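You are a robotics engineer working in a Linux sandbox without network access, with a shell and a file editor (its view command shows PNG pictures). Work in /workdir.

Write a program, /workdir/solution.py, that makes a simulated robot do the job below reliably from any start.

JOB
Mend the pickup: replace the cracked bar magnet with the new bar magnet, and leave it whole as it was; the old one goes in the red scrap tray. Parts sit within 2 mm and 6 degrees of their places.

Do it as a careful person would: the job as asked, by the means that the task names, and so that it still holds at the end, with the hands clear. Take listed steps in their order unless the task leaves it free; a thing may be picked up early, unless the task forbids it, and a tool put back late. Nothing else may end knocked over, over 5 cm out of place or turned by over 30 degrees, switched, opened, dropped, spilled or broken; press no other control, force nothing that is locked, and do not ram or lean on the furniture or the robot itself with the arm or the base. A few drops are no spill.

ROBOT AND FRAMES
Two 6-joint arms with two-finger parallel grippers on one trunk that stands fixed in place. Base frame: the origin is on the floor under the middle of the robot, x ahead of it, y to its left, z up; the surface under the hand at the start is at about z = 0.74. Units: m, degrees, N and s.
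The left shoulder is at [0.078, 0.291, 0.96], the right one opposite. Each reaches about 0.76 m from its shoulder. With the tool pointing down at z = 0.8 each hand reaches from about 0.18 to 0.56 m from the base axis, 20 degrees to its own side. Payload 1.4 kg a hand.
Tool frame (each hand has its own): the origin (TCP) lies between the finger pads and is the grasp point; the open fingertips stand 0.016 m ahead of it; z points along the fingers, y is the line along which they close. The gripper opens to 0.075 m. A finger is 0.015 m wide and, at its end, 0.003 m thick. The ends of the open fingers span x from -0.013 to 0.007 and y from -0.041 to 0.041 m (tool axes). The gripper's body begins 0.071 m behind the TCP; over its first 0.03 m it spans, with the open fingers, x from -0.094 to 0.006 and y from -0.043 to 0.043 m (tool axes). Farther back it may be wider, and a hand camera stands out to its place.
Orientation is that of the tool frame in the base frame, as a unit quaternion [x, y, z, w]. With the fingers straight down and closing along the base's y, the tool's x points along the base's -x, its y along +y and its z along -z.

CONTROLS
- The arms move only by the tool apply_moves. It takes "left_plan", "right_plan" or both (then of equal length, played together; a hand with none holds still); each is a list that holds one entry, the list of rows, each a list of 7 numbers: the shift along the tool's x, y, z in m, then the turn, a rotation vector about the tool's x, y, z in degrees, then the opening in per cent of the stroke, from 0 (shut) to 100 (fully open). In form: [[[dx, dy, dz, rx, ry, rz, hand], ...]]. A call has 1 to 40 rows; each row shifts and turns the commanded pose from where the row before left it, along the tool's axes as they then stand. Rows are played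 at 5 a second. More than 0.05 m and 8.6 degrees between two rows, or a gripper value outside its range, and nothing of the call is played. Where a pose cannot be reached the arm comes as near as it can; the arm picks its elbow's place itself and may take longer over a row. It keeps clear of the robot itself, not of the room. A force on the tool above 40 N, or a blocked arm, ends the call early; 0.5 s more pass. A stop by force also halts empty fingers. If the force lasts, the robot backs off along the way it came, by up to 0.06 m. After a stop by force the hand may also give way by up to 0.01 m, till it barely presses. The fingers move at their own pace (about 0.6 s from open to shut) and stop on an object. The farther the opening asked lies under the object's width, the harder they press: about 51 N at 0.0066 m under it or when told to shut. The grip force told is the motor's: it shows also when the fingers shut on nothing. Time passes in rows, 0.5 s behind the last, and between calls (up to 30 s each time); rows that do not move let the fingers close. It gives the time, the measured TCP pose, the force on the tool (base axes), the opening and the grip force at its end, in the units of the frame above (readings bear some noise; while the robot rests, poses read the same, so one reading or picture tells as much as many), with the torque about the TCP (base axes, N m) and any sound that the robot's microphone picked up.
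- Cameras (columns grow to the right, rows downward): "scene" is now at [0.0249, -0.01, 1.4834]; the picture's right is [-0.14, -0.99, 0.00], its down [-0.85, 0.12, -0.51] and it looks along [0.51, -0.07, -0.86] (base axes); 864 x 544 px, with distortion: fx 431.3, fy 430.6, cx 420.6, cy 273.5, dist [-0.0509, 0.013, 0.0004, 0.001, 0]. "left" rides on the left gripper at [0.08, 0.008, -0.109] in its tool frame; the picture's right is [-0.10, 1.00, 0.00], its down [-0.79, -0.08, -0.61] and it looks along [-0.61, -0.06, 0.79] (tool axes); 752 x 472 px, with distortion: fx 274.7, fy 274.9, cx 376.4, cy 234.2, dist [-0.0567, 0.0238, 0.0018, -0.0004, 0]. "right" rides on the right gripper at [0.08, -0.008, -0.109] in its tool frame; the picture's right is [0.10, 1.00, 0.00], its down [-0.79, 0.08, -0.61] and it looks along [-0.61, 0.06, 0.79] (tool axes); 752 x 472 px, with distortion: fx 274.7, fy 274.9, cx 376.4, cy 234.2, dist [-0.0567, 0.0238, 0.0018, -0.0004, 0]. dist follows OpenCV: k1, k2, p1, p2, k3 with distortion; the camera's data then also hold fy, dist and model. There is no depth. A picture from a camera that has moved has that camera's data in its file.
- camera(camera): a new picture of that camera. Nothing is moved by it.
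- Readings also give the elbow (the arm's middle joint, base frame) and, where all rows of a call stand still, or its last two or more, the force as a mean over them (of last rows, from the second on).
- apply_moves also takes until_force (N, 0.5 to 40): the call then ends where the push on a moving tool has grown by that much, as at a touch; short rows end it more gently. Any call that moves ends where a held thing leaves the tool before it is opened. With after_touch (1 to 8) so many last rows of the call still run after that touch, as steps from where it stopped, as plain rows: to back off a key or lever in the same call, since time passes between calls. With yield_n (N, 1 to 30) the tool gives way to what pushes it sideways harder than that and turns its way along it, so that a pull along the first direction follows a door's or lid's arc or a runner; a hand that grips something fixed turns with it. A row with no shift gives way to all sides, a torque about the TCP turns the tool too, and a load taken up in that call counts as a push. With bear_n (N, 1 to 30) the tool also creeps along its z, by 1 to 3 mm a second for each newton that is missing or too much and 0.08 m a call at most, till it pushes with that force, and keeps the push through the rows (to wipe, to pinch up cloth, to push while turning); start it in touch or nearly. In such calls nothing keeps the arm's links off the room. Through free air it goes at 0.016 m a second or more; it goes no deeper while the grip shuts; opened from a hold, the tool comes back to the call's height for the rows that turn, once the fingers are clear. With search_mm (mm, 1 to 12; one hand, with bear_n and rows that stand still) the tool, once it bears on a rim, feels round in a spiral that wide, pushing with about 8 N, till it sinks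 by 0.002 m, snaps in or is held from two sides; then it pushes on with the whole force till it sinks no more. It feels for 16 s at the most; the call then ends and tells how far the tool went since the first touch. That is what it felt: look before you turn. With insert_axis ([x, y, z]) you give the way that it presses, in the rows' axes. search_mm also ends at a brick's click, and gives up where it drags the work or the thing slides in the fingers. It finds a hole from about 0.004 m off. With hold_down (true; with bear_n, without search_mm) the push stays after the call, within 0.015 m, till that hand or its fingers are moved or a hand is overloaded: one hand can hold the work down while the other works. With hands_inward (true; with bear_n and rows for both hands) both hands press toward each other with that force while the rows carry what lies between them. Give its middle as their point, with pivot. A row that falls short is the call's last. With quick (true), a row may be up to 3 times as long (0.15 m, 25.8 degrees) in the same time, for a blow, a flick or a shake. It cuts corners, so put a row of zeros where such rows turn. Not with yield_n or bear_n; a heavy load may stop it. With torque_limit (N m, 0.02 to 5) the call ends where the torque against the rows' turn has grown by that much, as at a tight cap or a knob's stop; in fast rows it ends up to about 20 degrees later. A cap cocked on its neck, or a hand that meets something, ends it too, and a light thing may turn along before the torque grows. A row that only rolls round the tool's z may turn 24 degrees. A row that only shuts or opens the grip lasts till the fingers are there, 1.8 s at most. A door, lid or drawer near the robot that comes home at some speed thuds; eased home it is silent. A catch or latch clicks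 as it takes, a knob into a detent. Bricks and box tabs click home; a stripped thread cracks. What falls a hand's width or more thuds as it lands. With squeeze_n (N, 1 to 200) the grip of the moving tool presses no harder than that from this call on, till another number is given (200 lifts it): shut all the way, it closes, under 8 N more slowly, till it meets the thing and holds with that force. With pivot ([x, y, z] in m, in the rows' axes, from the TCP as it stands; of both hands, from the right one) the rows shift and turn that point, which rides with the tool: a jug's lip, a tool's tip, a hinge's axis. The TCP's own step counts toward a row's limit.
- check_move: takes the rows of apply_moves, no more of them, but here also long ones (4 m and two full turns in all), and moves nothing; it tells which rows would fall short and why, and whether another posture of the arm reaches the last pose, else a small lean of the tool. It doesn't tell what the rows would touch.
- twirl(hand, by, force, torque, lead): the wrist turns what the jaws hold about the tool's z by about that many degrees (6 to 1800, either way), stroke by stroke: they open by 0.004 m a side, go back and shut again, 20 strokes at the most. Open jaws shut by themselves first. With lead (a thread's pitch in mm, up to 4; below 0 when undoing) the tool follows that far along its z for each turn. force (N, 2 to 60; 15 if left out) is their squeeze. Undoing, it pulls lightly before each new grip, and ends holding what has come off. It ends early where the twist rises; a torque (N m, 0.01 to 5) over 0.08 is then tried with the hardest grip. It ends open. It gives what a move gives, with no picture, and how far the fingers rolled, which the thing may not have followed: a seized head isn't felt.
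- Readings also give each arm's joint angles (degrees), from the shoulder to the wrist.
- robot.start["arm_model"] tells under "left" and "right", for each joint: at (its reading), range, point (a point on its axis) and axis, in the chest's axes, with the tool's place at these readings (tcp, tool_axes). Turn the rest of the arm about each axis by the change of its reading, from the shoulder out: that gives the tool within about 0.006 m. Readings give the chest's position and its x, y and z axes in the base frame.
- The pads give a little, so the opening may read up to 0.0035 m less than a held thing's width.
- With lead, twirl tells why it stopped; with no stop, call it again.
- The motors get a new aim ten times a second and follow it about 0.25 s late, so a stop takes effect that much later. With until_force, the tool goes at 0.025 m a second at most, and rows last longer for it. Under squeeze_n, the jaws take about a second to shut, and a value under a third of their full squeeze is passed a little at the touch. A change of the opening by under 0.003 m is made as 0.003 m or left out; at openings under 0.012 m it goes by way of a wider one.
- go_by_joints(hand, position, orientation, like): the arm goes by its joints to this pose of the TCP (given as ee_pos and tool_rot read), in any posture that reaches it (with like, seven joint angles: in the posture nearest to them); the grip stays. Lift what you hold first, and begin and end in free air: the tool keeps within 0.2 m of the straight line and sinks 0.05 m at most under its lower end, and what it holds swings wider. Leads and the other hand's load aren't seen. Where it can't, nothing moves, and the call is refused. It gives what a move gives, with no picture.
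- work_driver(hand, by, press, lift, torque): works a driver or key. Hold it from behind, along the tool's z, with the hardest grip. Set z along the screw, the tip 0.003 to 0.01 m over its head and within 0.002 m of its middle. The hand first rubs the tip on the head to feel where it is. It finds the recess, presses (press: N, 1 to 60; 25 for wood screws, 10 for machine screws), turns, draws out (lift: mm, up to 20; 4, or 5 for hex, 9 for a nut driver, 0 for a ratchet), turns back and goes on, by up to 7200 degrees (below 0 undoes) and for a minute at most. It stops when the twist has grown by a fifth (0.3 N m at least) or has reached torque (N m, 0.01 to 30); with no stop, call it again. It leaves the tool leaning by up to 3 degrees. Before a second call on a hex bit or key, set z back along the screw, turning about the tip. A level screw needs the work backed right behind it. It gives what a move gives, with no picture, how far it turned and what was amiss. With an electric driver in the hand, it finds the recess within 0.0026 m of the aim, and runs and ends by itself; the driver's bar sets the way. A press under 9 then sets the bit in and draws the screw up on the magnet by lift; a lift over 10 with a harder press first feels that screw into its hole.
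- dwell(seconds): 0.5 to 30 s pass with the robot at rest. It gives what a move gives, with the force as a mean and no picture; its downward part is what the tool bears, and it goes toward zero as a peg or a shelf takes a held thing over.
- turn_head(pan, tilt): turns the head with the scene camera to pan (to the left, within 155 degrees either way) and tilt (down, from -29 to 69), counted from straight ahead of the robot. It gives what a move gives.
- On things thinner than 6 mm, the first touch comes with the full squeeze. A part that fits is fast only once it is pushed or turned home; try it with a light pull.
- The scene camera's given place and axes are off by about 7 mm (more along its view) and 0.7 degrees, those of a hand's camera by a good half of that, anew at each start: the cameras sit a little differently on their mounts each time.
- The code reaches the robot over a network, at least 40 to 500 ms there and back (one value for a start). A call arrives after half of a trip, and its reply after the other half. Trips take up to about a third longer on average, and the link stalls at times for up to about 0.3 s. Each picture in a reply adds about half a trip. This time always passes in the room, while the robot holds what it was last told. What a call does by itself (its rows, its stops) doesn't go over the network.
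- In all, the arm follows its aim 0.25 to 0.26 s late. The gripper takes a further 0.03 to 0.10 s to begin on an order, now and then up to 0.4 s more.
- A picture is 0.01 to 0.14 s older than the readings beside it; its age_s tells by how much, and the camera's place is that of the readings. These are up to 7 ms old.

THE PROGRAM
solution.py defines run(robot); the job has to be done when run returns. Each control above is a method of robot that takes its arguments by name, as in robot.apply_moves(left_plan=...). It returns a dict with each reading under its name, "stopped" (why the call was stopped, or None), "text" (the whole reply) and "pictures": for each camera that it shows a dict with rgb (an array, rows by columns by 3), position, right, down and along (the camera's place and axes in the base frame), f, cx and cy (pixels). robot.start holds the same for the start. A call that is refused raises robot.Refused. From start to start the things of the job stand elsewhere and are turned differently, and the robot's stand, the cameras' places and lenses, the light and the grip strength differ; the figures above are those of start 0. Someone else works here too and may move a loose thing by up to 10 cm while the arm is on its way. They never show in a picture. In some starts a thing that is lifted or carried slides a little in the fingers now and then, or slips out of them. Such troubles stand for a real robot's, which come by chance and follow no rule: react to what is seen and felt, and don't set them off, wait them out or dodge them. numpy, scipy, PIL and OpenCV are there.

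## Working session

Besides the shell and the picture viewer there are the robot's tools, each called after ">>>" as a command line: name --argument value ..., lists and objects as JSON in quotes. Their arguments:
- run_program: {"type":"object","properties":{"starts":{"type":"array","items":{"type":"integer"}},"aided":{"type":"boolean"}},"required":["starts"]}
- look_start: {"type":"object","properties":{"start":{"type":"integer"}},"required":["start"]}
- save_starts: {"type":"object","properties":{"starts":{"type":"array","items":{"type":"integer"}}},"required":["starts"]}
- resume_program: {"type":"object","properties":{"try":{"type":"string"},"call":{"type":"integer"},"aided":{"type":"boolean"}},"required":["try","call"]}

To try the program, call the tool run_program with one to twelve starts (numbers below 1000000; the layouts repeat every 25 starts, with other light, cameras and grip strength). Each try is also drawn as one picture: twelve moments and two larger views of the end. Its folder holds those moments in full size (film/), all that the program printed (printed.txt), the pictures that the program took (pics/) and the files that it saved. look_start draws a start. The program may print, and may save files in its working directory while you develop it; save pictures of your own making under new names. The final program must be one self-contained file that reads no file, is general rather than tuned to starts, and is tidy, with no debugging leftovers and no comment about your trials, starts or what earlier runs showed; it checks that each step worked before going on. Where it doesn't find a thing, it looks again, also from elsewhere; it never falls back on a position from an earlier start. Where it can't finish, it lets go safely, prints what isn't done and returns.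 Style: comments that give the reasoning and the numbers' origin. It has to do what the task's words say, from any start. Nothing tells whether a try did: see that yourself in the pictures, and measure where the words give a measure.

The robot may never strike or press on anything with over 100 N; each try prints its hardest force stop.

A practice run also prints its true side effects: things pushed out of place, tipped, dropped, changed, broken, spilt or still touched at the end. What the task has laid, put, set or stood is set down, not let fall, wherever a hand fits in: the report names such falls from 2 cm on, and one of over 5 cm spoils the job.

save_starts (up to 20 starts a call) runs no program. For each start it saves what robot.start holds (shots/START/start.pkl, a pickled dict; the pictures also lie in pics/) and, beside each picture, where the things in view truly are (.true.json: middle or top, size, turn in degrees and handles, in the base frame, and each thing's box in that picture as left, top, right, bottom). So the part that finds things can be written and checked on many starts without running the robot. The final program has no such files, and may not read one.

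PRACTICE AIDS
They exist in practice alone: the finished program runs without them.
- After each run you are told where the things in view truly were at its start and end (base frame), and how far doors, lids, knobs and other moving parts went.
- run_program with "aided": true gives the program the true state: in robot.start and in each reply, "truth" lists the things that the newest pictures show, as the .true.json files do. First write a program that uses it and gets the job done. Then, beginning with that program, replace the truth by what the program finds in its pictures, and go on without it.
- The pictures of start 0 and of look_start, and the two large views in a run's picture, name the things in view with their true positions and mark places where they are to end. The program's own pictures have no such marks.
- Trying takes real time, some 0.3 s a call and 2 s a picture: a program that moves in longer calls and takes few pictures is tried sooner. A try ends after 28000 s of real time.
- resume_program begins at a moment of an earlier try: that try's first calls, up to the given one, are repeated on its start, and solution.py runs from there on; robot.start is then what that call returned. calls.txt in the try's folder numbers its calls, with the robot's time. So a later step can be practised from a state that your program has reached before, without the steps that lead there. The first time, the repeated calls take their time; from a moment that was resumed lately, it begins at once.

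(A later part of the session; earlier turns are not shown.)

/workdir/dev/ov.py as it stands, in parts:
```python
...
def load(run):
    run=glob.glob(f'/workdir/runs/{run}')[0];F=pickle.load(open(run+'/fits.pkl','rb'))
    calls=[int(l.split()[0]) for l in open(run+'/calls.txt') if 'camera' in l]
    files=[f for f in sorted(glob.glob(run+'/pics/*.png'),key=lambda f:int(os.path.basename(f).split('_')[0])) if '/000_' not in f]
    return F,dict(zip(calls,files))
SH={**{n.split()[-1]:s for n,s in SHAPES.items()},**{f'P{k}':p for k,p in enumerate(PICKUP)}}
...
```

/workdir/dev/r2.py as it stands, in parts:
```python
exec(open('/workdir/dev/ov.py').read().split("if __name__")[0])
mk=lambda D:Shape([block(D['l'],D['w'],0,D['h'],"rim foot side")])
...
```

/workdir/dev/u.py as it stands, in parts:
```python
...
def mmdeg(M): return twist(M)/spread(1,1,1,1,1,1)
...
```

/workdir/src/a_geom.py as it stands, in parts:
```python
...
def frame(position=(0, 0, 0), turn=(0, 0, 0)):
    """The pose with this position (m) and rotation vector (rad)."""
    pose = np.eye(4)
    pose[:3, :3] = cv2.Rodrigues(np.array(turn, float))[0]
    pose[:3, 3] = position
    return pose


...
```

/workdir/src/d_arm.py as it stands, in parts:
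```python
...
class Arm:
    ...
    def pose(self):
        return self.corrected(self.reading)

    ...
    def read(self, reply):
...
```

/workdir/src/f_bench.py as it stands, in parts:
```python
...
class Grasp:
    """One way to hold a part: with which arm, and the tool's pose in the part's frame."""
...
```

>>> resume_program --try "038_start2" --call 264

```text
start 2: the program ran to its end; ended at 487 s after 9 calls; force stops 0; side effects: none; picture: runs/040_start2/film.png
truly, at the start (base frame, m): new bar magnet middle [0.452, 0.205, 0.743], turned -75.0 degrees; wound bobbin middle [0.545, 0.13, 0.782], turned -90.0 degrees; pickup cover middle [0.545, 0.13, 0.779], turned -90.0 degrees; red scrap tray top [0.555, -0.16, 0.744], turned -90.0 degrees; magnet rest middle [0.475, -0.04, 0.744], turned -90.0 degrees; red scrap tray middle [0.555, -0.16, 0.752], turned -90.0 degrees
truly, at the end (base frame, m): wound bobbin middle [0.546, 0.13, 0.782], turned -90.0 degrees; pickup cover middle [0.545, 0.13, 0.779], turned -89.0 degrees; cracked bar magnet middle [0.558, -0.161, 0.747], turned 0.0 degrees; red scrap tray top [0.555, -0.16, 0.744], turned -90.0 degrees; magnet rest middle [0.475, -0.04, 0.744], turned -90.0 degrees; pickup leaflet middle [0.72, 0.269, 0.873], turned -83.0 degrees; red scrap tray middle [0.555, -0.16, 0.752], turned -90.0 degrees
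22 468.7 [0.5509, 0.1228, 0.7825] [-5.8, 1.8, 20.4] []
25 472.3 [0.5504, 0.1231, 0.7803] [-11.1, 3.5, 24.1] ['heard: snap']
28 476.0 [0.5507, 0.123, 0.7793] [-14.2, 4.1, 27.3] []
0 477.6 [0.5507, 0.123, 0.7793] [-13.7, 4.0, 28.2] []
1 481.3 [0.5495, 0.1234, 0.7856] [-2.1, -1.3, 6.8] []
0 482.9 [0.5495, 0.1234, 0.7854] [-3.5, -0.7, 6.9] []
open 484.6 [0.544, 0.1234, 0.7856] [-2.5, -1.6, 7.9] []
up40 486.9 [0.5507, 0.1236, 0.8049] [-2.5, 1.4, 0.2] []
```

```bash
cd /workdir; python3 - <<'E'
s=open('dev/ov.py').read()
s=s.replace("""    return F,dict(zip(calls,files))""","""    return F,dict(zip(calls[::-1],files[::-1]))""")
open('dev/ov.py','w').write(s)
E
cat > dev/r3.py <<'E'
exec(open('/workdir/dev/ov.py').read().split("if __name__")[0])
F,files=load(sys.argv[1]);nm=sys.argv[2];g=Grasp(None,SH[nm],0,10*DEG);last=None
for f in F:
    if f[1]==nm and f[0] and f[6] and int(sys.argv[3])<=int(f[0].split('_')[0])<=int(sys.argv[4]):
        h=inv(f[6][0][1])@f[3];h=g.pose@h
        if h[0,0]<0:h=h@frame(turn=(0,0,np.pi))
        print(f[0],'%.2f'%f[4],mmdeg(h))
E
python3 dev/r3.py 038_start2 cover 203 250; python3 dev/r3.py 038_start2 bobbin 160 182; sed -n '/PICK cover/,/INSERT/p' runs/038_start2/log.txt | tail -9 | cut -c1-130;  python3 dev/ov.py 038_start2 3 2.2 221:250,40,500,300 246:250,40,500,300 247:250,40,500,300 2>&1 | tail -1;grep camera runs/038_start2/calls.txt | cut -d' ' -f1 | tr '\n' ' '
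```

```text
206_left 0.82 [  0.58   0.91 -63.27   0.62   1.07  -0.10]
208_left 0.74 [ -0.46  -6.50 -38.82   1.14   0.54  -0.10]
210_left 0.76 [ -1.94  -7.02 -30.55   0.61   0.39  -0.03]
212_left 0.80 [ -0.61  -4.87 -21.14   0.94   0.32   0.04]
214_left 0.81 [  1.07  -0.69 -18.24   1.96   0.18  -0.05]
216_left 0.80 [ -0.10   0.35   2.63   0.43   0.24  -0.14]
219_left 0.58 [  2.38  -0.14   3.20   0.13  -0.97   0.28]
221_left 0.62 [  2.37  -0.11   3.20   0.25  -1.13   0.30]
221_left 0.62 [  2.28  -0.00   3.31   0.50  -1.11   0.36]
224_left 0.58 [  2.36  -0.10   3.20   0.20  -1.10   0.33]
224_left 0.58 [  2.32  -0.01   3.26   0.42  -1.10   0.39]
247_left 0.39 [  2.24  -0.17   3.23   0.16  -1.82  -0.16]
247_left 0.75 [  0.02   0.13   5.51   0.32  -0.37  -0.05]
163_left 0.71 [  5.36  -3.64 -64.08   0.85   0.67   0.27]
165_left 0.64 [ -0.48  -8.15 -33.38   4.14   0.68  -0.05]
167_left 0.57 [ -0.28  -0.94 -24.21   4.49   0.44   0.03]
167_left 0.57 [ -0.15  -0.92 -24.39   4.86   0.37   0.06]
169_left 0.52 [  0.02   0.03 -15.65   3.93   0.19  -0.33]
169_left 0.52 [ -0.00   0.04 -15.61   3.92   0.20  -0.31]
176_left 0.55 [ -1.46   0.14  -0.01   0.02   0.75  -0.00]
178_left 0.52 [ -1.50   0.15  -0.02   0.04   0.91  -0.03]
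178_left 0.57 [ -0.33  -0.12  -1.35   0.45   0.15  -0.09]
180_left 0.51 [ -1.83   0.15  -0.02   0.01   0.73   0.08]
180_left 0.56 [ -0.50  -0.02  -1.29  -0.10   0.10   0.09]
211   388     nudge  -4.2   1.6  -9.0 |   0.4  -0.6  -0.0  left  -2.1  -2.0   0.1 |   0.2  -0.5  -0.2  F  -0.3   0.5   0.3
213   391     nudge  -2.9   0.4  -1.1 |   0.3  -0.9   0.0  left   1.4  -1.0   2.0 |   0.3  -1.6  -0.1  F   0.6   0.0   0.2
214   391   steer -3.4 0.1 h25 y0.1 | 0.2 -1.6 h16 y0.0 | 2.4 -0.4 h7 y-0.0 | 0.2 1.2 h4 y0.0  m0.81 tilt  -0.2   2.0 elbow 85
215   393     nudge  -2.1  -1.2 -19.2 |   0.2  -2.0  -0.0  left  -0.4   2.4   1.3 |   0.0  -0.1   0.2  F   0.2  -0.4   1.0
216   393       see cover   0.80   2.3   0.7   0.3   0.4   0.2  -0.4
217   395   grip 0.0 -> 34.2
219   397       see cover   0.58   2.4  -0.1   3.2   0.1  -1.0   0.3
220   400     move    0.0   0.0  20.0 |  -0.0   0.0   0.0  left  -1.5   0.0  -1.3 |  -0.1   0.9  -0.2  F   0.4  -0.1  -2.2
221   400 INSERT
KeyError: 246
4 7 9 11 13 15 17 19 22 24 28 35 38 40 42 44 46 49 51 54 60 63 65 67 68 70 74 76 79 85 89 91 93 95 96 98 100 102 104 108 110 113 120 124 126 128 129 131 137 139 142 144 146 148 150 152 156 160 163 165 167 169 176 178 180 182 184 186 188 190 192 194 199 203 206 208 210 212 214 216 219 221 224 226 228 230 232 234 236 238 240 242 245 247 249 251 253 255 257 264 269 
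```

```bash
cd /workdir && ls && wc -l src/*.py && cat src/a_geom.py src/b_shapes.py src/c_pic.py
```

```text
dev
lg.sh
mk.sh
pics
runs
shots
solution.py
src
start0
tab.py
  118 src/a_geom.py
   52 src/b_shapes.py
  161 src/c_pic.py
  214 src/d_arm.py
   85 src/e_survey.py
  155 src/f_bench.py
  304 src/g_job.py
 1089 total
from itertools import islice

import cv2
import numpy as np
from numpy.linalg import inv, norm
from scipy.spatial import ConvexHull
from scipy.spatial.transform import Rotation

MM = 0.001
DEG = np.pi / 180
TABLE = 0.74  # height of the table top, from the task


class Trouble(Exception):
    """A step did not work out; the text says what was seen."""


# ---------------------------------------------------------------- poses (4 x 4 matrices)

def frame(position=(0, 0, 0), turn=(0, 0, 0)):
    """The pose with this position (m) and rotation vector (rad)."""
    pose = np.eye(4)
    pose[:3, :3] = cv2.Rodrigues(np.array(turn, float))[0]
    pose[:3, 3] = position
    return pose


def twist(pose):
    """Position and rotation vector of a pose, as six numbers."""
    return np.r_[pose[:3, 3], Rotation.from_matrix(pose[:3, :3]).as_rotvec()]


def apply(pose, points):
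    return points @ pose[:3, :3].T + pose[:3, 3]


def heading(pose):
    """The direction of a thing's long (x) axis, seen from above."""
    return np.arctan2(pose[1, 0], pose[0, 0])


def flat(x, y, yaw, z=TABLE):
    """The pose of a thing that lies level."""
    return frame((x, y, z), (0, 0, yaw))


def raised(pose, height):
    return frame((0, 0, height)) @ pose


def spread(x, y, z, roll, pitch, yaw):
    """How far a pose may be off along and about its own axes, from mm and degrees."""
    return np.r_[np.multiply((x, y, z), MM), np.multiply((roll, pitch, yaw), DEG)]


# ---------------------------------------------------------------- shapes (sizes in mm)

def ring(half_x, half_y, z, radius=0, at=(0, 0)):
    """A level rectangle with rounded corners, anticlockwise."""
    arc = np.linspace(0, np.pi / 2, 1 if radius == 0 else 4 if radius < 8 else 7)
    points = np.array([(at[0] + i * (half_x - radius) + radius * np.cos(a + k * np.pi / 2),
                        at[1] + j * (half_y - radius) + radius * np.sin(a + k * np.pi / 2), z)
                       for k, (i, j) in enumerate([(1, 1), (-1, 1), (-1, -1), (1, -1)]) for a in arc])
    return points[norm(points - np.roll(points, 1, 0), axis=1) > 1e-6] * MM


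def block(half_x, half_y, bottom, top, edges, radius=0, at=(0, 0)):
    """An upright piece of a shape; edges names those of its edges that show well."""
    return ring(half_x, half_y, bottom, radius, at), ring(half_x, half_y, top, radius, at), edges


def disc(radius, z, at):
    """A circle on a face: a hole or a screw head."""
    return block(radius, radius, z, z, "top", radius, at)


class Shape:
    """Convex pieces, each spanned between two rings, with points every 2 mm along their edges.

    Of a piece's edges the "top" ones show from all sides; "rim" (the same), "foot" and "side" ones show
    only on its outline, where one of the two faces that meet there is turned to the eye."""

    def __init__(self, pieces):
        self.pieces, self.solids, samples = pieces, [], []
        for low, high, edges in pieces:
            after_low, after_high = np.roll(low, -1, 0), np.roll(high, -1, 0)
            wall = np.cross(after_low - low, high - low)
            up = np.tile([0, 0, 1.0], (len(low), 1))
            lines = {"top": zip(high, after_high, 0 * up, 0 * up), "rim": zip(high, after_high, wall, up),
                     "foot": zip(low, after_low, wall, -up), "side": zip(low, high, wall, np.roll(wall, 1, 0))}
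            for a, b, face_a, face_b in (line for kind in lines if kind in edges for line in lines[kind]):
                count = max(1, int(norm(b - a) / (2 * MM)))
                samples += [(a + (b - a) * (k + 0.5) / count, (b - a) / norm(b - a), face_a, face_b)
                            for k in range(count)]
            if high[0, 2] > low[0, 2] and "hollow" not in edges:
                self.solids.append(np.unique(ConvexHull(np.r_[low, high]).equations.round(7), axis=0))
        self.points, self.along, self.face_a, self.face_b = np.reshape(samples, (-1, 4, 3)).transpose(1, 0, 2)
        self.corners = np.vstack([np.r_[low, high] for low, high, _ in pieces])
        self.size = self.corners.max(0)  # half its length, half its width, and its height

    def hides(self, eye, points, grow):
        """Which points have a piece, grown by so much, between them and the eye."""
        hidden = np.zeros(len(points), bool)
        for planes in self.solids:
            a = planes[:, :3] @ eye + planes[:, 3] - grow
            b = points @ planes[:, :3].T + planes[:, 3] - grow
            cut = a / np.where(a == b, 1e-12, a - b)
            enter = np.where((a > 0) & (b <= 0), cut, 0).max(1)
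            leave = np.where((a <= 0) & (b > 0), cut, 1).min(1)
            hidden |= (enter < leave) & ~((a > 0) & (b > 0)).any(1)
        return hidden

    def distance(self, points):
        """A lower bound, up to 0.05 m, on the distance of the nearest of these points; negative inside."""
        points = points[((points > self.corners.min(0) - 0.05) & (points < self.size + 0.05)).all(1)]
        return min((points @ p[:, :3].T + p[:, 3]).max(1).min(initial=0.05) for p in self.solids)


# All sizes were measured in hand-camera pictures. A thing's frame lies in the middle of its
# underside, with x along its length.
ENDS = (1, -1)
BOARD = [block(70, 34.8, 0, 14.8, "top foot side"), block(47, 20.8, 16, 27.4, "top foot"),
         *(disc(3.9, 15.9, (59.2 * i, 24 * j)) for i in ENDS for j in ENDS)]
BASEPLATE = [block(40.7, 14.9, 28, 29.3, "top", 5.7),
             *(block(4.9, 11.9, 29.5, 36, "top foot side", at=(33.7 * i, 0)) for i in ENDS),  # spacers
             *(block(1.9, 1.9, 36, 43, "side", 1.9, (34.6 * i, 0)) for i in ENDS),  # pins
             *(block(4.9, 1.75, 29.5, 32.8, "top", at=(23.9 * i, 8.65 * j)) for i in ENDS for j in ENDS)]
MAGNET = Shape([block(27.65, 6.15, 0.35, 5.65, "rim foot side")])  # the outline of a 56 x 12 x 6 bar with eased edges
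POLES = [(9.86 * (k - 2.5), 0) for k in range(6)]
BOBBIN = Shape([block(40.2, 14.55, 0, 11.3, "top foot", 13.1), *(disc(2.6, 11.3, (34.55 * i, 0)) for i in ENDS),
                *(disc(2, 12.4, at) for at in POLES)])
COVER = Shape([block(43.6, 18, 0, 22, "top foot side", 6.3), *(disc(3.1, 22, at) for at in POLES)])
TRAY = Shape([(ring(63.8, 42.8, 0, 5.5), ring(65, 45, 22, 7.9), "rim foot side hollow"),
              block(62, 42.3, 23.5, 23.5, "top", 6),
              *(block(0.8, 42, 0, 22, "", at=(62.8 * i, 0)) for i in ENDS),  # its walls, to keep clear of
              *(block(62, 0.8, 0, 22, "", at=(0, 42 * i)) for i in ENDS)])
REST = Shape([block(25, 16, 0, 8, "top")])
# The leaflet is an A3 sheet that leans back on a prop; its frame lies 20 mm behind its front foot.
LEAFLET = Shape([(ring(211, 96.5, 0, at=(0, 76.5)), ring(211, 1, 261, at=(0, 133)), "top foot side")])
# The window sill overhangs the table at the height of a wrist; it is given in the frame of the fixed pickup.
SILL = Shape([block(600, 92, 211, 236, "top foot side", at=(752, 200))])
# The wrist's motor stands out from the last joint's axis, on the side away from the shoulder.
MOTOR = Shape([block(40, 33, -200, -133, "top foot side", at=(-70, 0))])

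# The parts from the bottom up, as the leaflet shows them, each with the height of its seat.
LAYERS = [(MAGNET, 29.5 * MM), (BOBBIN, 36 * MM), (COVER, 28 * MM)]
# The pickup with none to all of its parts in place.
PICKUP = [Shape(BOARD + BASEPLATE + [(low + (0, 0, seat), high + (0, 0, seat), edges)
                                     for part, seat in LAYERS[:count] for low, high, edges in part.pieces])
          for count in range(4)]


def fingers(opening):
    """Both fingers in the tool frame, from their sections (z, x from, x to, thickness)."""
    pieces = []
    for side in ENDS:
        root, bend, tip = (ring((x1 - x0) / 2, t / 2, z, at=((x0 + x1) / 2, side * (opening / MM + t + 0.6) / 2))
                           for z, x0, x1, t in [(-40, -44, 7.1, 18.8), (-12, -26.6, 7, 7.2), (16, -6.8, 6.4, 2.5)])
        pieces += [(root, bend, "side"), (bend, tip, "side top")]
    return Shape(pieces)


def whole_hand(opening):
    """The fingers with their carriers, the gripper's body, the wrist and the camera, in the tool frame."""
    edges = "top foot side"
    return Shape([*fingers(opening).pieces, block(38, opening / MM / 2 + 38, -71, -52, edges, at=(-31, 0)),
                  block(50, 43, -101, -71, edges, at=(-44, 0)), block(45, 45, -280, -101, edges, 45, (-44, 0)),
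                  block(18, 24, -128, -92, edges, at=(83, 0))])


# ---------------------------------------------------------------- finding a known shape in a picture

class Picture:
    """A picture, and the pose of its camera in the base frame."""

    def __init__(self, data, pose=None):
        self.rgb = cv2.GaussianBlur(data["rgb"].astype(np.float32), (0, 0), 0.6)
        # Grain is mostly one of brightness, so differences of colour count for more at an edge.
        self.vivid = self.rgb + 2 * (self.rgb - self.rgb.mean(2, keepdims=True))
        self.size = np.array(self.rgb.shape[1::-1])
        self.focal = np.array([data["f"], data["fy"]])
        self.centre = np.array([data["cx"], data["cy"]])
        self.dist = np.array(data["dist"], float)
        axes = Rotation.from_matrix(np.array([data["right"], data["down"], data["along"]]).T)
        self.pose = frame(data["position"], axes.as_rotvec()) if pose is None else pose
        self.in_front = []  # (shape, pose, margin) of things that may hide what is sought

    def move(self, pose):
        """The camera turned out to be at this pose; what is in front of it goes along."""
        self.in_front = [(shape, pose @ inv(self.pose) @ place, margin) for shape, place, margin in self.in_front]
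        self.pose = pose

    def project(self, pose, points):
        """The pixels of points that are given in the frame pose."""
        x, y, z = apply(inv(self.pose) @ pose, points).T
        x, y = x / np.maximum(z, 0.01), y / np.maximum(z, 0.01)
        k1, k2, p1, p2, k3 = self.dist
        r = x * x + y * y
        scale = 1 + r * (k1 + r * (k2 + r * k3))
        return np.c_[x * scale + 2 * p1 * x * y + p2 * (r + 2 * x * x),
                     y * scale + 2 * p2 * x * y + p1 * (r + 2 * y * y)] * self.focal + self.centre

    def on_level(self, pixels, z):
        """Where the rays of these pixels meet the height z, as x and y."""
        plain = (np.reshape(pixels, (-1, 1, 2)) - self.centre) / self.focal
        rays = cv2.undistortPoints(plain, np.eye(3), self.dist)[:, 0]
        rays = np.c_[rays, np.ones(len(rays))] @ self.pose[:3, :3].T
        eye = self.pose[:3, 3]
        return eye[:2] + rays[:, :2] * (z - eye[2]) / np.minimum(rays[:, 2:], -1e-3)

    def shows(self, pose, points):
        """Which points lie in the picture with nothing known in front of them."""
        pixels = self.project(pose, points)
        seen = ((pixels > 3) & (pixels < self.size - 4)).all(1)
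        for shape, place, margin in self.in_front:
            back = inv(place)
            seen &= ~shape.hides((back @ self.pose)[:3, 3], apply(back @ pose, points), margin)
        return seen

    def visible_edges(self, shape, pose):
        """The points and directions of the shape's edges that this camera sees."""
        eye = (inv(pose) @ self.pose)[:3, 3]
        view = eye - shape.points
        keep = np.flatnonzero((shape.face_a * view).sum(1) * (shape.face_b * view).sum(1) <= 0)
        keep = keep[~shape.hides(eye, shape.points[keep], -0.2 * MM)]
        keep = keep[self.shows(pose, shape.points[keep])]
        return shape.points[keep], shape.along[keep]

    def edge_normals(self, pose, points, along):
        pixels = self.project(pose, points)
        step = self.project(pose, points + 0.1 * MM * along) - pixels
        return pixels, step[:, ::-1] * (-1, 1) / (norm(step, axis=1)[:, None] + 1e-12)

    def colours(self, pixels):
        return cv2.remap(self.vivid, pixels.astype(np.float32), None, cv2.INTER_LINEAR,
                         borderMode=cv2.BORDER_REPLICATE)

    def nearest_edges(self, pixels, normals, reach):
        """For each pixel the best edge within reach along its normal, and how clear it is (0 to 1)."""
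        steps = np.arange(-reach - 1.5, reach + 1.51, 0.5)
        lines = pixels[:, None] + steps[:, None] * normals[:, None]
        beside = (normals[:, ::-1] * (-1, 1))[:, None]
        profile = sum(self.colours(lines + k * beside) for k in (-1, 0, 1)) / 3
        slope = norm(profile[:, 2:] - profile[:, :-2], axis=2)
        before, here, after, steps = slope[:, :-2], slope[:, 1:-1], slope[:, 2:], steps[2:-2]
        merit = ((here >= before) & (here > after)) * np.sqrt(here) * np.exp(-(steps / reach) ** 2)
        best = np.arange(len(pixels)), merit.argmax(1)
        a, b, c = before[best], here[best], after[best]
        offset = steps[best[1]] + 0.25 * (a - c) / np.minimum(a - 2 * b + c, -1e-6)  # top of a parabola
        clear = (merit[best] > 0) * np.clip((b - 4) / 16, 0, 1)  # grain reaches 4 grey levels a pixel
        return pixels + (clear > 0)[:, None] * offset[:, None] * normals, clear

    def fit(self, shape, pose, expected, doubt, reaches=(4, 2.5, 1.5, 1.5)):
        """Pull the shape's edges onto the picture's, held to the expected pose within its doubt.

        Returns the pose and the share of the visible edges that then lie on an edge."""
        for reach in reaches:
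            points, along = self.visible_edges(shape, pose)
            if len(points) < 15:
                return pose, 0.0
            pixels, normals = self.edge_normals(pose, points, along)
            found, clear = self.nearest_edges(pixels, normals, reach)

            def misfit(trial):
                return ((self.project(trial, points) - found) * normals).sum(1)

            error = misfit(pose)
            slopes = np.array([misfit(pose @ frame(d[:3], d[3:])) - error for d in 1e-5 * np.eye(6)]).T / 1e-5
            off, step = twist(inv(expected) @ pose), np.zeros(6)
            for _ in range(4):
                weight = clear / (1 + ((error + slopes @ step) / (0.3 * reach)) ** 2)
                step = -np.linalg.solve(slopes.T @ (slopes * weight[:, None]) + np.diag(doubt ** -2),
                                        slopes.T @ (weight * error) + off * doubt ** -2)
            pose = pose @ frame(step[:3], step[3:])
        return pose, float(np.mean(np.sqrt(clear) * np.exp(-(misfit(pose) / 0.8) ** 2)))

    def edge_maps(self):
        """How much of an edge there is near each pixel, for eight directions of its normal."""
        dx, dy = (cv2.Sobel(self.vivid, cv2.CV_32F, i, 1 - i, scale=1 / 8) for i in (1, 0))
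        xx, xy, yy = (dx * dx).sum(2), (dx * dy).sum(2), (dy * dy).sum(2)
        turns = np.arange(8, dtype=np.float32) * np.float32(np.pi / 8)
        across = [np.sqrt(np.abs(c * c * xx + 2 * c * s * xy + s * s * yy))
                  for c, s in zip(np.cos(turns), np.sin(turns))]
        pure = [np.maximum(across[k] - 1.5 * across[k - 4], 0) for k in range(8)]
        return np.array([cv2.GaussianBlur(p / (p + 8), (0, 0), 1.2) for p in pure])

    def locate(self, shape, expected, doubt, guesses=60):
        """Search for the shape within the doubt about the expected pose; returns what fit returns.

        Each guess at its pose is slid over the picture, and the best few are fitted. As the outline changes
        with the place, the later guesses are made round the best one so far."""
        points, along = self.visible_edges(shape, expected)
        if len(points) < 15:
            return expected, 0.0
        middle = points.mean(0)
        few = slice(None, None, 1 + len(points) // 150)
        points, along = points[few], along[few]
        # The shifts square to the line of sight that move the shape by one column and one row.
        sight = (inv(expected) @ self.pose)[:3, 3] - middle
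        rate = (self.project(expected, middle + MM * np.eye(3)) - self.project(expected, middle[None])).T / MM
        per_pixel = inv(np.vstack([rate, sight]))[:, :2]
        half = np.clip(3 * norm(rate * doubt[:3], axis=1), 3, 70).astype(int)
        pad = 140
        if not hasattr(self, "maps"):
            self.maps = np.pad(self.edge_maps(), ((0, 0), (pad, pad), (pad, pad)), constant_values=0.1)

        def slide(guess, half_u, half_v):
            pixels, normals = self.edge_normals(expected @ guess, points, along)
            u, v = (np.clip(pixels.round(), -60, self.size + 60).astype(int) + pad).T
            way = np.round(np.arctan2(normals[:, 1], normals[:, 0]) * 8 / np.pi).astype(int) % 8
            score = sum(self.maps[w, b - half_v:b + half_v + 1, a - half_u:a + half_u + 1]
                        for w, a, b in zip(way, u, v)) / len(u)
            shifts = np.stack(np.meshgrid(np.arange(-half_u, half_u + 1), np.arange(-half_v, half_v + 1)), -1)
            shifts = shifts @ per_pixel.T
            score = score - 0.002 * (((shifts + guess[:3, 3]) / doubt[:3]) ** 2).sum(2)
            best = np.unravel_index(score.argmax(), score.shape)
            return score[best] - 0.002 * np.sum((twist(guess) / doubt)[3:] ** 2), frame(shifts[best]) @ guess

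        ranked = [slide(np.eye(4), *half)]
        for k, step in enumerate(np.random.default_rng(0).normal(size=(2 * guesses, 6)) * doubt):
            near = k >= guesses
            start = ranked[k % 5][1] if near else np.eye(4)
            if near:
                step = step * 0.5
                step[:3] = sight * (step[:3] @ sight) / (sight @ sight)
            guess = start @ frame(middle + step[:3], step[3:]) @ frame(-middle)
            ranked = sorted([*ranked, slide(guess, *np.minimum(half, 15 if near else 70))], key=lambda entry: -entry[0])
        fits = [self.fit(shape, expected @ guess, expected, doubt) for _, guess in ranked[:2 + guesses // 15]]
        return max(fits, key=lambda f: f[1] - 0.003 * np.sum((twist(inv(expected) @ f[0]) / doubt) ** 2))
```

```bash
cd /workdir && cat src/d_arm.py src/e_survey.py
```

```text
# ---------------------------------------------------------------- one arm

WRIST = np.array([-44, 0, -166]) * MM  # where the last two joints' axes meet, in the tool frame


def tool_pose(position, yaw, lean):
    """The tool pointing down, its camera toward the robot at yaw 0, leaning toward the camera by lean."""
    return frame(position, (0, 0, yaw)) @ frame(turn=(0, np.pi - lean, 0))


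class Arm:
    """Moves one arm smoothly, making up for its joints' friction, and looks through its camera."""

    # Half of each joint's dead band and play (degrees): so far its aim must lead before the tool follows.
    BAND = np.array([0.33, 0.95, 0.3, 0.2, 0.36, 0.32])
    # The least turn of each joint that is worth carrying its aim across that band.
    LEAST = np.array([0.05, 0.15, 0.15, 0.15, 0.15, 0.15])

    def __init__(self, robot, hand):
        self.robot, self.hand = robot, hand
        start = robot.start
        model = start["arm_model"][hand]
        self.used = [k for k, axis in enumerate(model["axis"]) if norm(axis) > 0.5]  # of seven, one is a blank
        chest = np.array(start["chest axes"]).T
        self.model_angles, self.limits = (np.array(model[key])[self.used] for key in ("at", "range"))
        self.pivots = np.array(model["point"])[self.used] @ chest.T + start["chest position"]
        self.axes = np.array(model["axis"])[self.used] @ chest.T
        self.axes /= norm(self.axes, axis=1)[:, None]
        self.model_tool = frame(chest @ model["tcp"] + start["chest position"],
                                Rotation.from_matrix(chest @ np.array(model["tool_axes"]).T).as_rotvec())
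        self.error = np.eye(4)  # shift, and turn about the TCP, from the read pose to the seen one
        self.read(start)
        self.aim = self.angles.copy()  # the joint angles of the commanded pose
        self.lag = np.zeros(6)  # by how much the aim leads the joints in free air
        self.slack = np.zeros(6)  # where each joint stands in its dead band, from -1 to 1
        self.grip = 100.0
        self.mount = inv(self.reading) @ Picture(start["pictures"][hand]).pose
        self.mount_match = 0.0
        self.find_mount(start["pictures"][hand])

    def find_mount(self, data):
        """The camera sits some millimetres off its given place; the fingers in its picture tell where."""
        picture = Picture(data, self.mount)
        seen, match = picture.locate(fingers(self.opening), np.eye(4), spread(4, 4, 4, 0.4, 0.4, 0.4), 45)
        if match > self.mount_match:
            self.mount, self.mount_match = inv(seen) @ self.mount, match

    def forward(self, angles):
        """The tool's pose at these joint angles, and its Jacobian (per radian)."""
        moved, pivots, axes = np.eye(4), [], []
        for axis, pivot, angle in zip(self.axes, self.pivots, (angles - self.model_angles) * DEG):
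            pivots.append(apply(moved, pivot))
            axes.append(moved[:3, :3] @ axis)
            turn = frame(turn=axis * angle)
            turn[:3, 3] = pivot - turn[:3, :3] @ pivot
            moved = moved @ turn
        pose = moved @ self.model_tool
        return pose, np.r_[np.cross(axes, pose[:3, 3] - pivots).T, np.transpose(axes)]

    def solve(self, reading, angles):
        """Joint angles near the given ones at which the tool reads so; None if out of reach."""
        for _ in range(30):
            pose, jacobian = self.forward(angles)
            miss = np.r_[reading[:3, 3] - pose[:3, 3], twist(reading @ inv(pose))[3:]]
            if norm(miss) < 2e-5:
                return angles
            step = np.linalg.solve(jacobian.T @ jacobian + 1e-6 * np.eye(6), jacobian.T @ miss)
            angles = np.clip(angles + step / max(1, np.abs(step).max() / 0.4) / DEG, *self.limits.T)
        return None

    def reach(self, pose):
        """Joint angles for this true pose, from the elbow-up posture; None if out of reach."""
        reading = self.corrected(pose, -1)
        if norm(apply(reading, WRIST) - self.pivots[0]) > 0.62:  # more than the arm's links add up to
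            return None
        return self.solve(reading, np.array([0.0, 20, 90, 60, 90, 0]))

    def motor(self, angles):
        """The pose of the wrist's motor in the tool frame; it stays behind as the tool rolls."""
        return frame((WRIST[0], 0, 0), (0, 0, -angles[5] * DEG * (self.axes[5] @ self.model_tool[:3, 2])))

    def corrected(self, pose, sign=1):
        """A read pose as it truly is, or with sign -1 a true pose as it will read."""
        error = self.error if sign > 0 else frame(*-twist(self.error).reshape(2, 3))
        result = error @ pose
        result[:3, 3] = pose[:3, 3] + error[:3, 3]
        return result

    @property
    def pose(self):
        return self.corrected(self.reading)

    def learn_pose(self, pose, reading=None):
        """The tool was seen to be at this pose, at its present reading or at an earlier one."""
        reading = self.reading if reading is None else reading
        self.error = pose @ inv(reading)
        self.error[:3, 3] = pose[:3, 3] - reading[:3, 3]

    def read(self, reply):
        self.reply = reply
        self.opening = reply[self.hand + "_opening"]
        self.reading = frame(reply[self.hand + "_ee_pos"],
                             Rotation.from_quat(reply[self.hand + "_tool_rot"]).as_rotvec())
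        rounded = np.array(reply[self.hand + "_joint angles"])[self.used]
        exact = self.solve(self.reading, rounded)
        self.angles = rounded if exact is None else exact

    def play(self, aims, **options):
        """Play one row for each of these aims."""
        poses = [self.forward(angles)[0] for angles in [self.aim, *aims]]
        rows = [[*(twist(inv(a) @ b) / (1, 1, 1, DEG, DEG, DEG)).tolist(), self.grip]
                for a, b in zip(poses, poses[1:])]
        self.read(self.robot.apply_moves(**{self.hand + "_plan": [rows]}, **options))
        self.aim = aims[-1].copy()
        if self.reply["stopped"] or "out of reach" in self.reply["text"]:
            self.aim = self.angles + self.lag  # the robot has given up the rest of the command
            raise Trouble(f"the {self.hand} arm stopped: {self.reply['stopped'] or 'out of reach'}")

    def follow(self, waypoints, contact=False):
        """Go along these joint angles, easing in and out, since an abrupt stop leaves the arm swinging.

        With contact, what the arm falls short by is put down to a touch and not to its own sag."""
        path = np.array([self.angles, *waypoints])
        poses = [self.forward(angles)[0] for angles in path]
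        steps = np.array([twist(inv(a) @ b) for a, b in zip(poses, poses[1:])])
        rows = np.max([norm(steps[:, :3], axis=1) / 0.018, norm(steps[:, 3:], axis=1) / (4 * DEG),
                       np.abs(np.diff(path, axis=0)).max(1) / 4], axis=0)
        marks = np.r_[0, np.cumsum(rows + 1e-6)]
        count = int(np.clip(marks[-1] + 5, 5, 38))
        eased = marks[-1] * (1 - np.cos(np.pi * np.arange(count + 1) / count)) / 2
        track = np.array([np.interp(eased, marks, column) for column in path.T]).T
        before, slack, aims = self.angles, self.slack, []
        for a, b in zip(track, track[1:]):
            slack = np.clip(slack + np.clip(2 * (b - a) / self.LEAST, -1, 1), -1, 1)
            aims.append(b + self.lag + (slack - self.slack) * self.BAND)
        self.play(aims + aims[-1:] * 2)
        lag = aims[-1] - track[-1] if contact else self.aim - self.angles
        within = np.clip(self.slack + (lag - self.lag) / self.BAND, -1, 1)
        moved = self.angles - before
        self.slack = np.where((np.abs(track - before).max(0) > 1) | contact, slack,
                              np.where(np.abs(moved) > 0.12, np.sign(moved), within))
        self.lag = lag

    def line(self, start, goal, angles):
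        """Joint angles along the straight way between two true poses; None if it leaves the reach."""
        turn = twist(inv(start) @ goal)[3:]
        count = 1 + int(max(norm(goal[:3, 3] - start[:3, 3]) / 0.01, norm(turn) / (10 * DEG)))
        way = []
        for share in np.arange(1, count + 1) / count:
            pose = start @ frame(turn=turn * share)
            pose[:3, 3] += share * (goal[:3, 3] - start[:3, 3])
            angles = self.solve(self.corrected(pose, -1), angles)
            if angles is None:
                return None
            way.append(angles)
        return way

    def move(self, goal, contact=False):
        way = self.line(self.pose, goal, self.angles)
        if way is None:
            raise Trouble(f"the {self.hand} arm does not reach {goal[:3, 3].round(3)}")
        self.follow(way, contact)

    def nudged(self, goal, angles):
        """Joint angles for the goal's place and heading, with the two stickiest joints left where they are."""
        goal, angles, free = self.corrected(goal, -1), angles.copy(), [0, 2, 3, 5]
        for _ in range(4):
            pose, jacobian = self.forward(angles)
            miss = np.r_[goal[:3, 3] - pose[:3, 3], twist(goal @ inv(pose))[5]]
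            angles[free] += np.linalg.solve(jacobian[[0, 1, 2, 5]][:, free], miss) / DEG
        return angles

    def nudge(self, goal, contact=False):
        """A small step, which is the more exact for letting the tool tilt a little."""
        angles = self.nudged(goal, self.angles)
        self.follow([np.where(np.abs(angles - self.angles) < self.LEAST, self.angles, angles)], contact)

    def slanted(self, pose, height):
        """The pose so high up the best way down to it, which slants toward the shoulder.

        Elbow and wrist stray together by some millimetres, but along this line, so it decides only when
        the tool gets there and not where."""
        out = pose[:2, 3] - self.pivots[0, :2]
        return frame(height * np.r_[0.45 * out / norm(out), 1]) @ pose

    def sink(self, goal, entry, depth):
        """Go down until something bears the hand, at most by depth past the goal.

        The way slants until it is past the height entry over the goal. Friction blurs the force reading,
        so a touch is told by the arm's staying behind its aim."""
        for aim in np.arange(entry - 5 * MM, -depth - 12 * MM, -4.5 * MM):
            before = self.pose[2, 3] - goal[2, 3]
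            inside = before < entry - 1.5 * MM
            self.nudge(raised(goal, aim) if inside else self.slanted(raised(goal, entry), aim - entry), contact=True)
            height = self.pose[2, 3] - goal[2, 3]
            if height - aim > 7 * MM and before - height < 1.5 * MM:
                return
        raise Trouble(f"the {self.hand} hand felt nothing under it")

    def relax(self):
        """Stop pressing: aim at where the hand is."""
        self.follow([self.angles], contact=True)

    def set_opening(self, opening, **options):
        self.grip = float(np.clip(100 * opening / 0.075, 0, 100))
        self.play([self.aim], **options)

    def look(self):
        """A picture from the hand's camera, in which the fingers are known to be in the way."""
        picture = Picture(self.robot.camera(camera=self.hand)["pictures"][self.hand], self.pose @ self.mount)
        picture.in_front = [(fingers(self.opening), self.pose, 0.8 * MM)]
        return picture


# ---------------------------------------------------------------- the table, seen from the head

class Survey:
    """A head-camera picture, sorted by colour and searched for things that lie on the table."""

    CELL = 2 * MM
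    ORIGIN = np.array([0.05, -0.6])  # the map covers all that the arms can reach
    SIZE = (450, 650)

    def __init__(self, picture):
        self.picture = picture
        red, green, blue = cv2.split(cv2.GaussianBlur(picture.rgb, (0, 0), 0.7) + 4)
        warmth, light = np.log(2 * red / (green + blue)), red + green + blue
        # The teal table top fills most of the space before the robot; other colours are taken against it.
        ahead = picture.project(np.eye(4), np.mgrid[0.35:0.6:0.01, -0.25:0.25:0.01, TABLE:1].reshape(3, -1).T)
        ahead = tuple(np.clip(ahead, 0, picture.size - 1).astype(int).T[::-1])
        warmth = warmth - np.percentile(warmth[ahead], 30)
        light = light / np.median(light[ahead][warmth[ahead] < 0.1])
        self.bare = (warmth < 0.15) & (light > 0.3) & (light < 1.7)  # grey lies at 0.3 and wood at 0.8
        top = cv2.convexHull(cv2.findNonZero(self.largest(self.bare).astype(np.uint8)))
        self.top = cv2.fillConvexPoly(np.zeros(light.shape, np.uint8), top, 1) > 0
        self.other = self.top & ~self.bare
        self.red = self.other & (warmth > 0.55) & (green < 1.3 * blue)
        self.pale = self.other & ~self.red & (light > 0.9)
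        self.dark = self.other & (light < 0.9)
        self.dull = self.other & ~self.red
        self.unclaimed = np.ones(light.shape, bool)

    @staticmethod
    def largest(mask):
        mask = cv2.morphologyEx(mask.astype(np.uint8), cv2.MORPH_OPEN, np.ones((5, 5)))
        _, labels, stats, _ = cv2.connectedComponentsWithStats(mask, connectivity=4)
        return labels == 1 + stats[1:, cv2.CC_STAT_AREA].argmax()

    def from_above(self, mask, height=0.0):
        """A mask of the picture as a map (rows along x, columns along y) at a height over the table."""
        cells = np.indices(self.SIZE).reshape(2, -1).T * self.CELL + self.ORIGIN
        pixels = self.picture.project(np.eye(4), np.c_[cells, np.full(len(cells), TABLE + height)])
        return cv2.remap(mask.astype(np.float32), pixels.reshape(*self.SIZE, 2).astype(np.float32), None,
                         cv2.INTER_LINEAR)

    def patches(self, mask, half_x, half_y, height, count):
        """The poses at which an oblong of this size is best filled by the mask, with bare table round it."""
        filled, bare = self.from_above(mask & self.unclaimed, height), self.from_above(self.bare, height)
        reach = int((np.hypot(half_x, half_y) + 0.02) / self.CELL)
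        x, y = np.mgrid[-reach:reach + 1, -reach:reach + 1] * self.CELL
        best, yaws = np.zeros(self.SIZE), np.zeros(self.SIZE)
        for yaw in np.arange(-180, 0, 6) * DEG:
            out = np.maximum(np.abs(x * np.cos(yaw) + y * np.sin(yaw)) - half_x,
                             np.abs(y * np.cos(yaw) - x * np.sin(yaw)) - half_y)
            inside, around = out < 0, (out > 0.004) & (out < 0.014)
            score = (cv2.filter2D(filled, -1, inside / inside.sum())
                     * (0.2 + 0.8 * cv2.filter2D(bare, -1, around / around.sum())))
            yaws[score > best] = yaw
            best = np.maximum(best, score)
        found = []
        while len(found) < count and best.max() > 0.25:
            cell = np.unravel_index(best.argmax(), self.SIZE)
            found.append((flat(*(self.ORIGIN + np.multiply(cell, self.CELL)), yaws[cell]), best.max()))
            cv2.circle(best, (int(cell[1]), int(cell[0])), int(half_x / self.CELL), 0, -1)
        return found

    def find(self, shape, mask, least=0.55):
        """The pose of the thing of this shape and colour, or None; its pixels then count as taken."""
        half_x, half_y, height = shape.size
        doubt = spread(8, 6, 0.5, 0.2, 0.2, 4)
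        if shape is LEAFLET:  # only the strip along its front foot lies near the table
            half_y, height, doubt = 0.02, 0, spread(12, 12, 5, 0.4, 0.4, 2)
        best, best_merit = None, 0
        for pose, fill in self.patches(mask, half_x, half_y, min(height, 0.03) / 2, 3):
            if pose[:2, 1] @ pose[:2, 3] < 0:  # y is to point away from the robot
                pose = pose @ frame(turn=(0, 0, np.pi))
            pose, match = self.picture.locate(shape, pose, doubt, 30)
            if match > least and match * fill > best_merit:
                best, best_merit = flat(*pose[:2, 3], heading(pose)), match * fill
        if best is not None:
            self.claim(shape, best)
        return best

    def claim(self, shape, pose):
        outline = cv2.convexHull(self.picture.project(pose, shape.corners).round().astype(np.int32))
        taken = cv2.fillConvexPoly(np.zeros(self.bare.shape, np.uint8), outline, 1)
        self.unclaimed &= cv2.dilate(taken, np.ones((3, 3))) == 0
```

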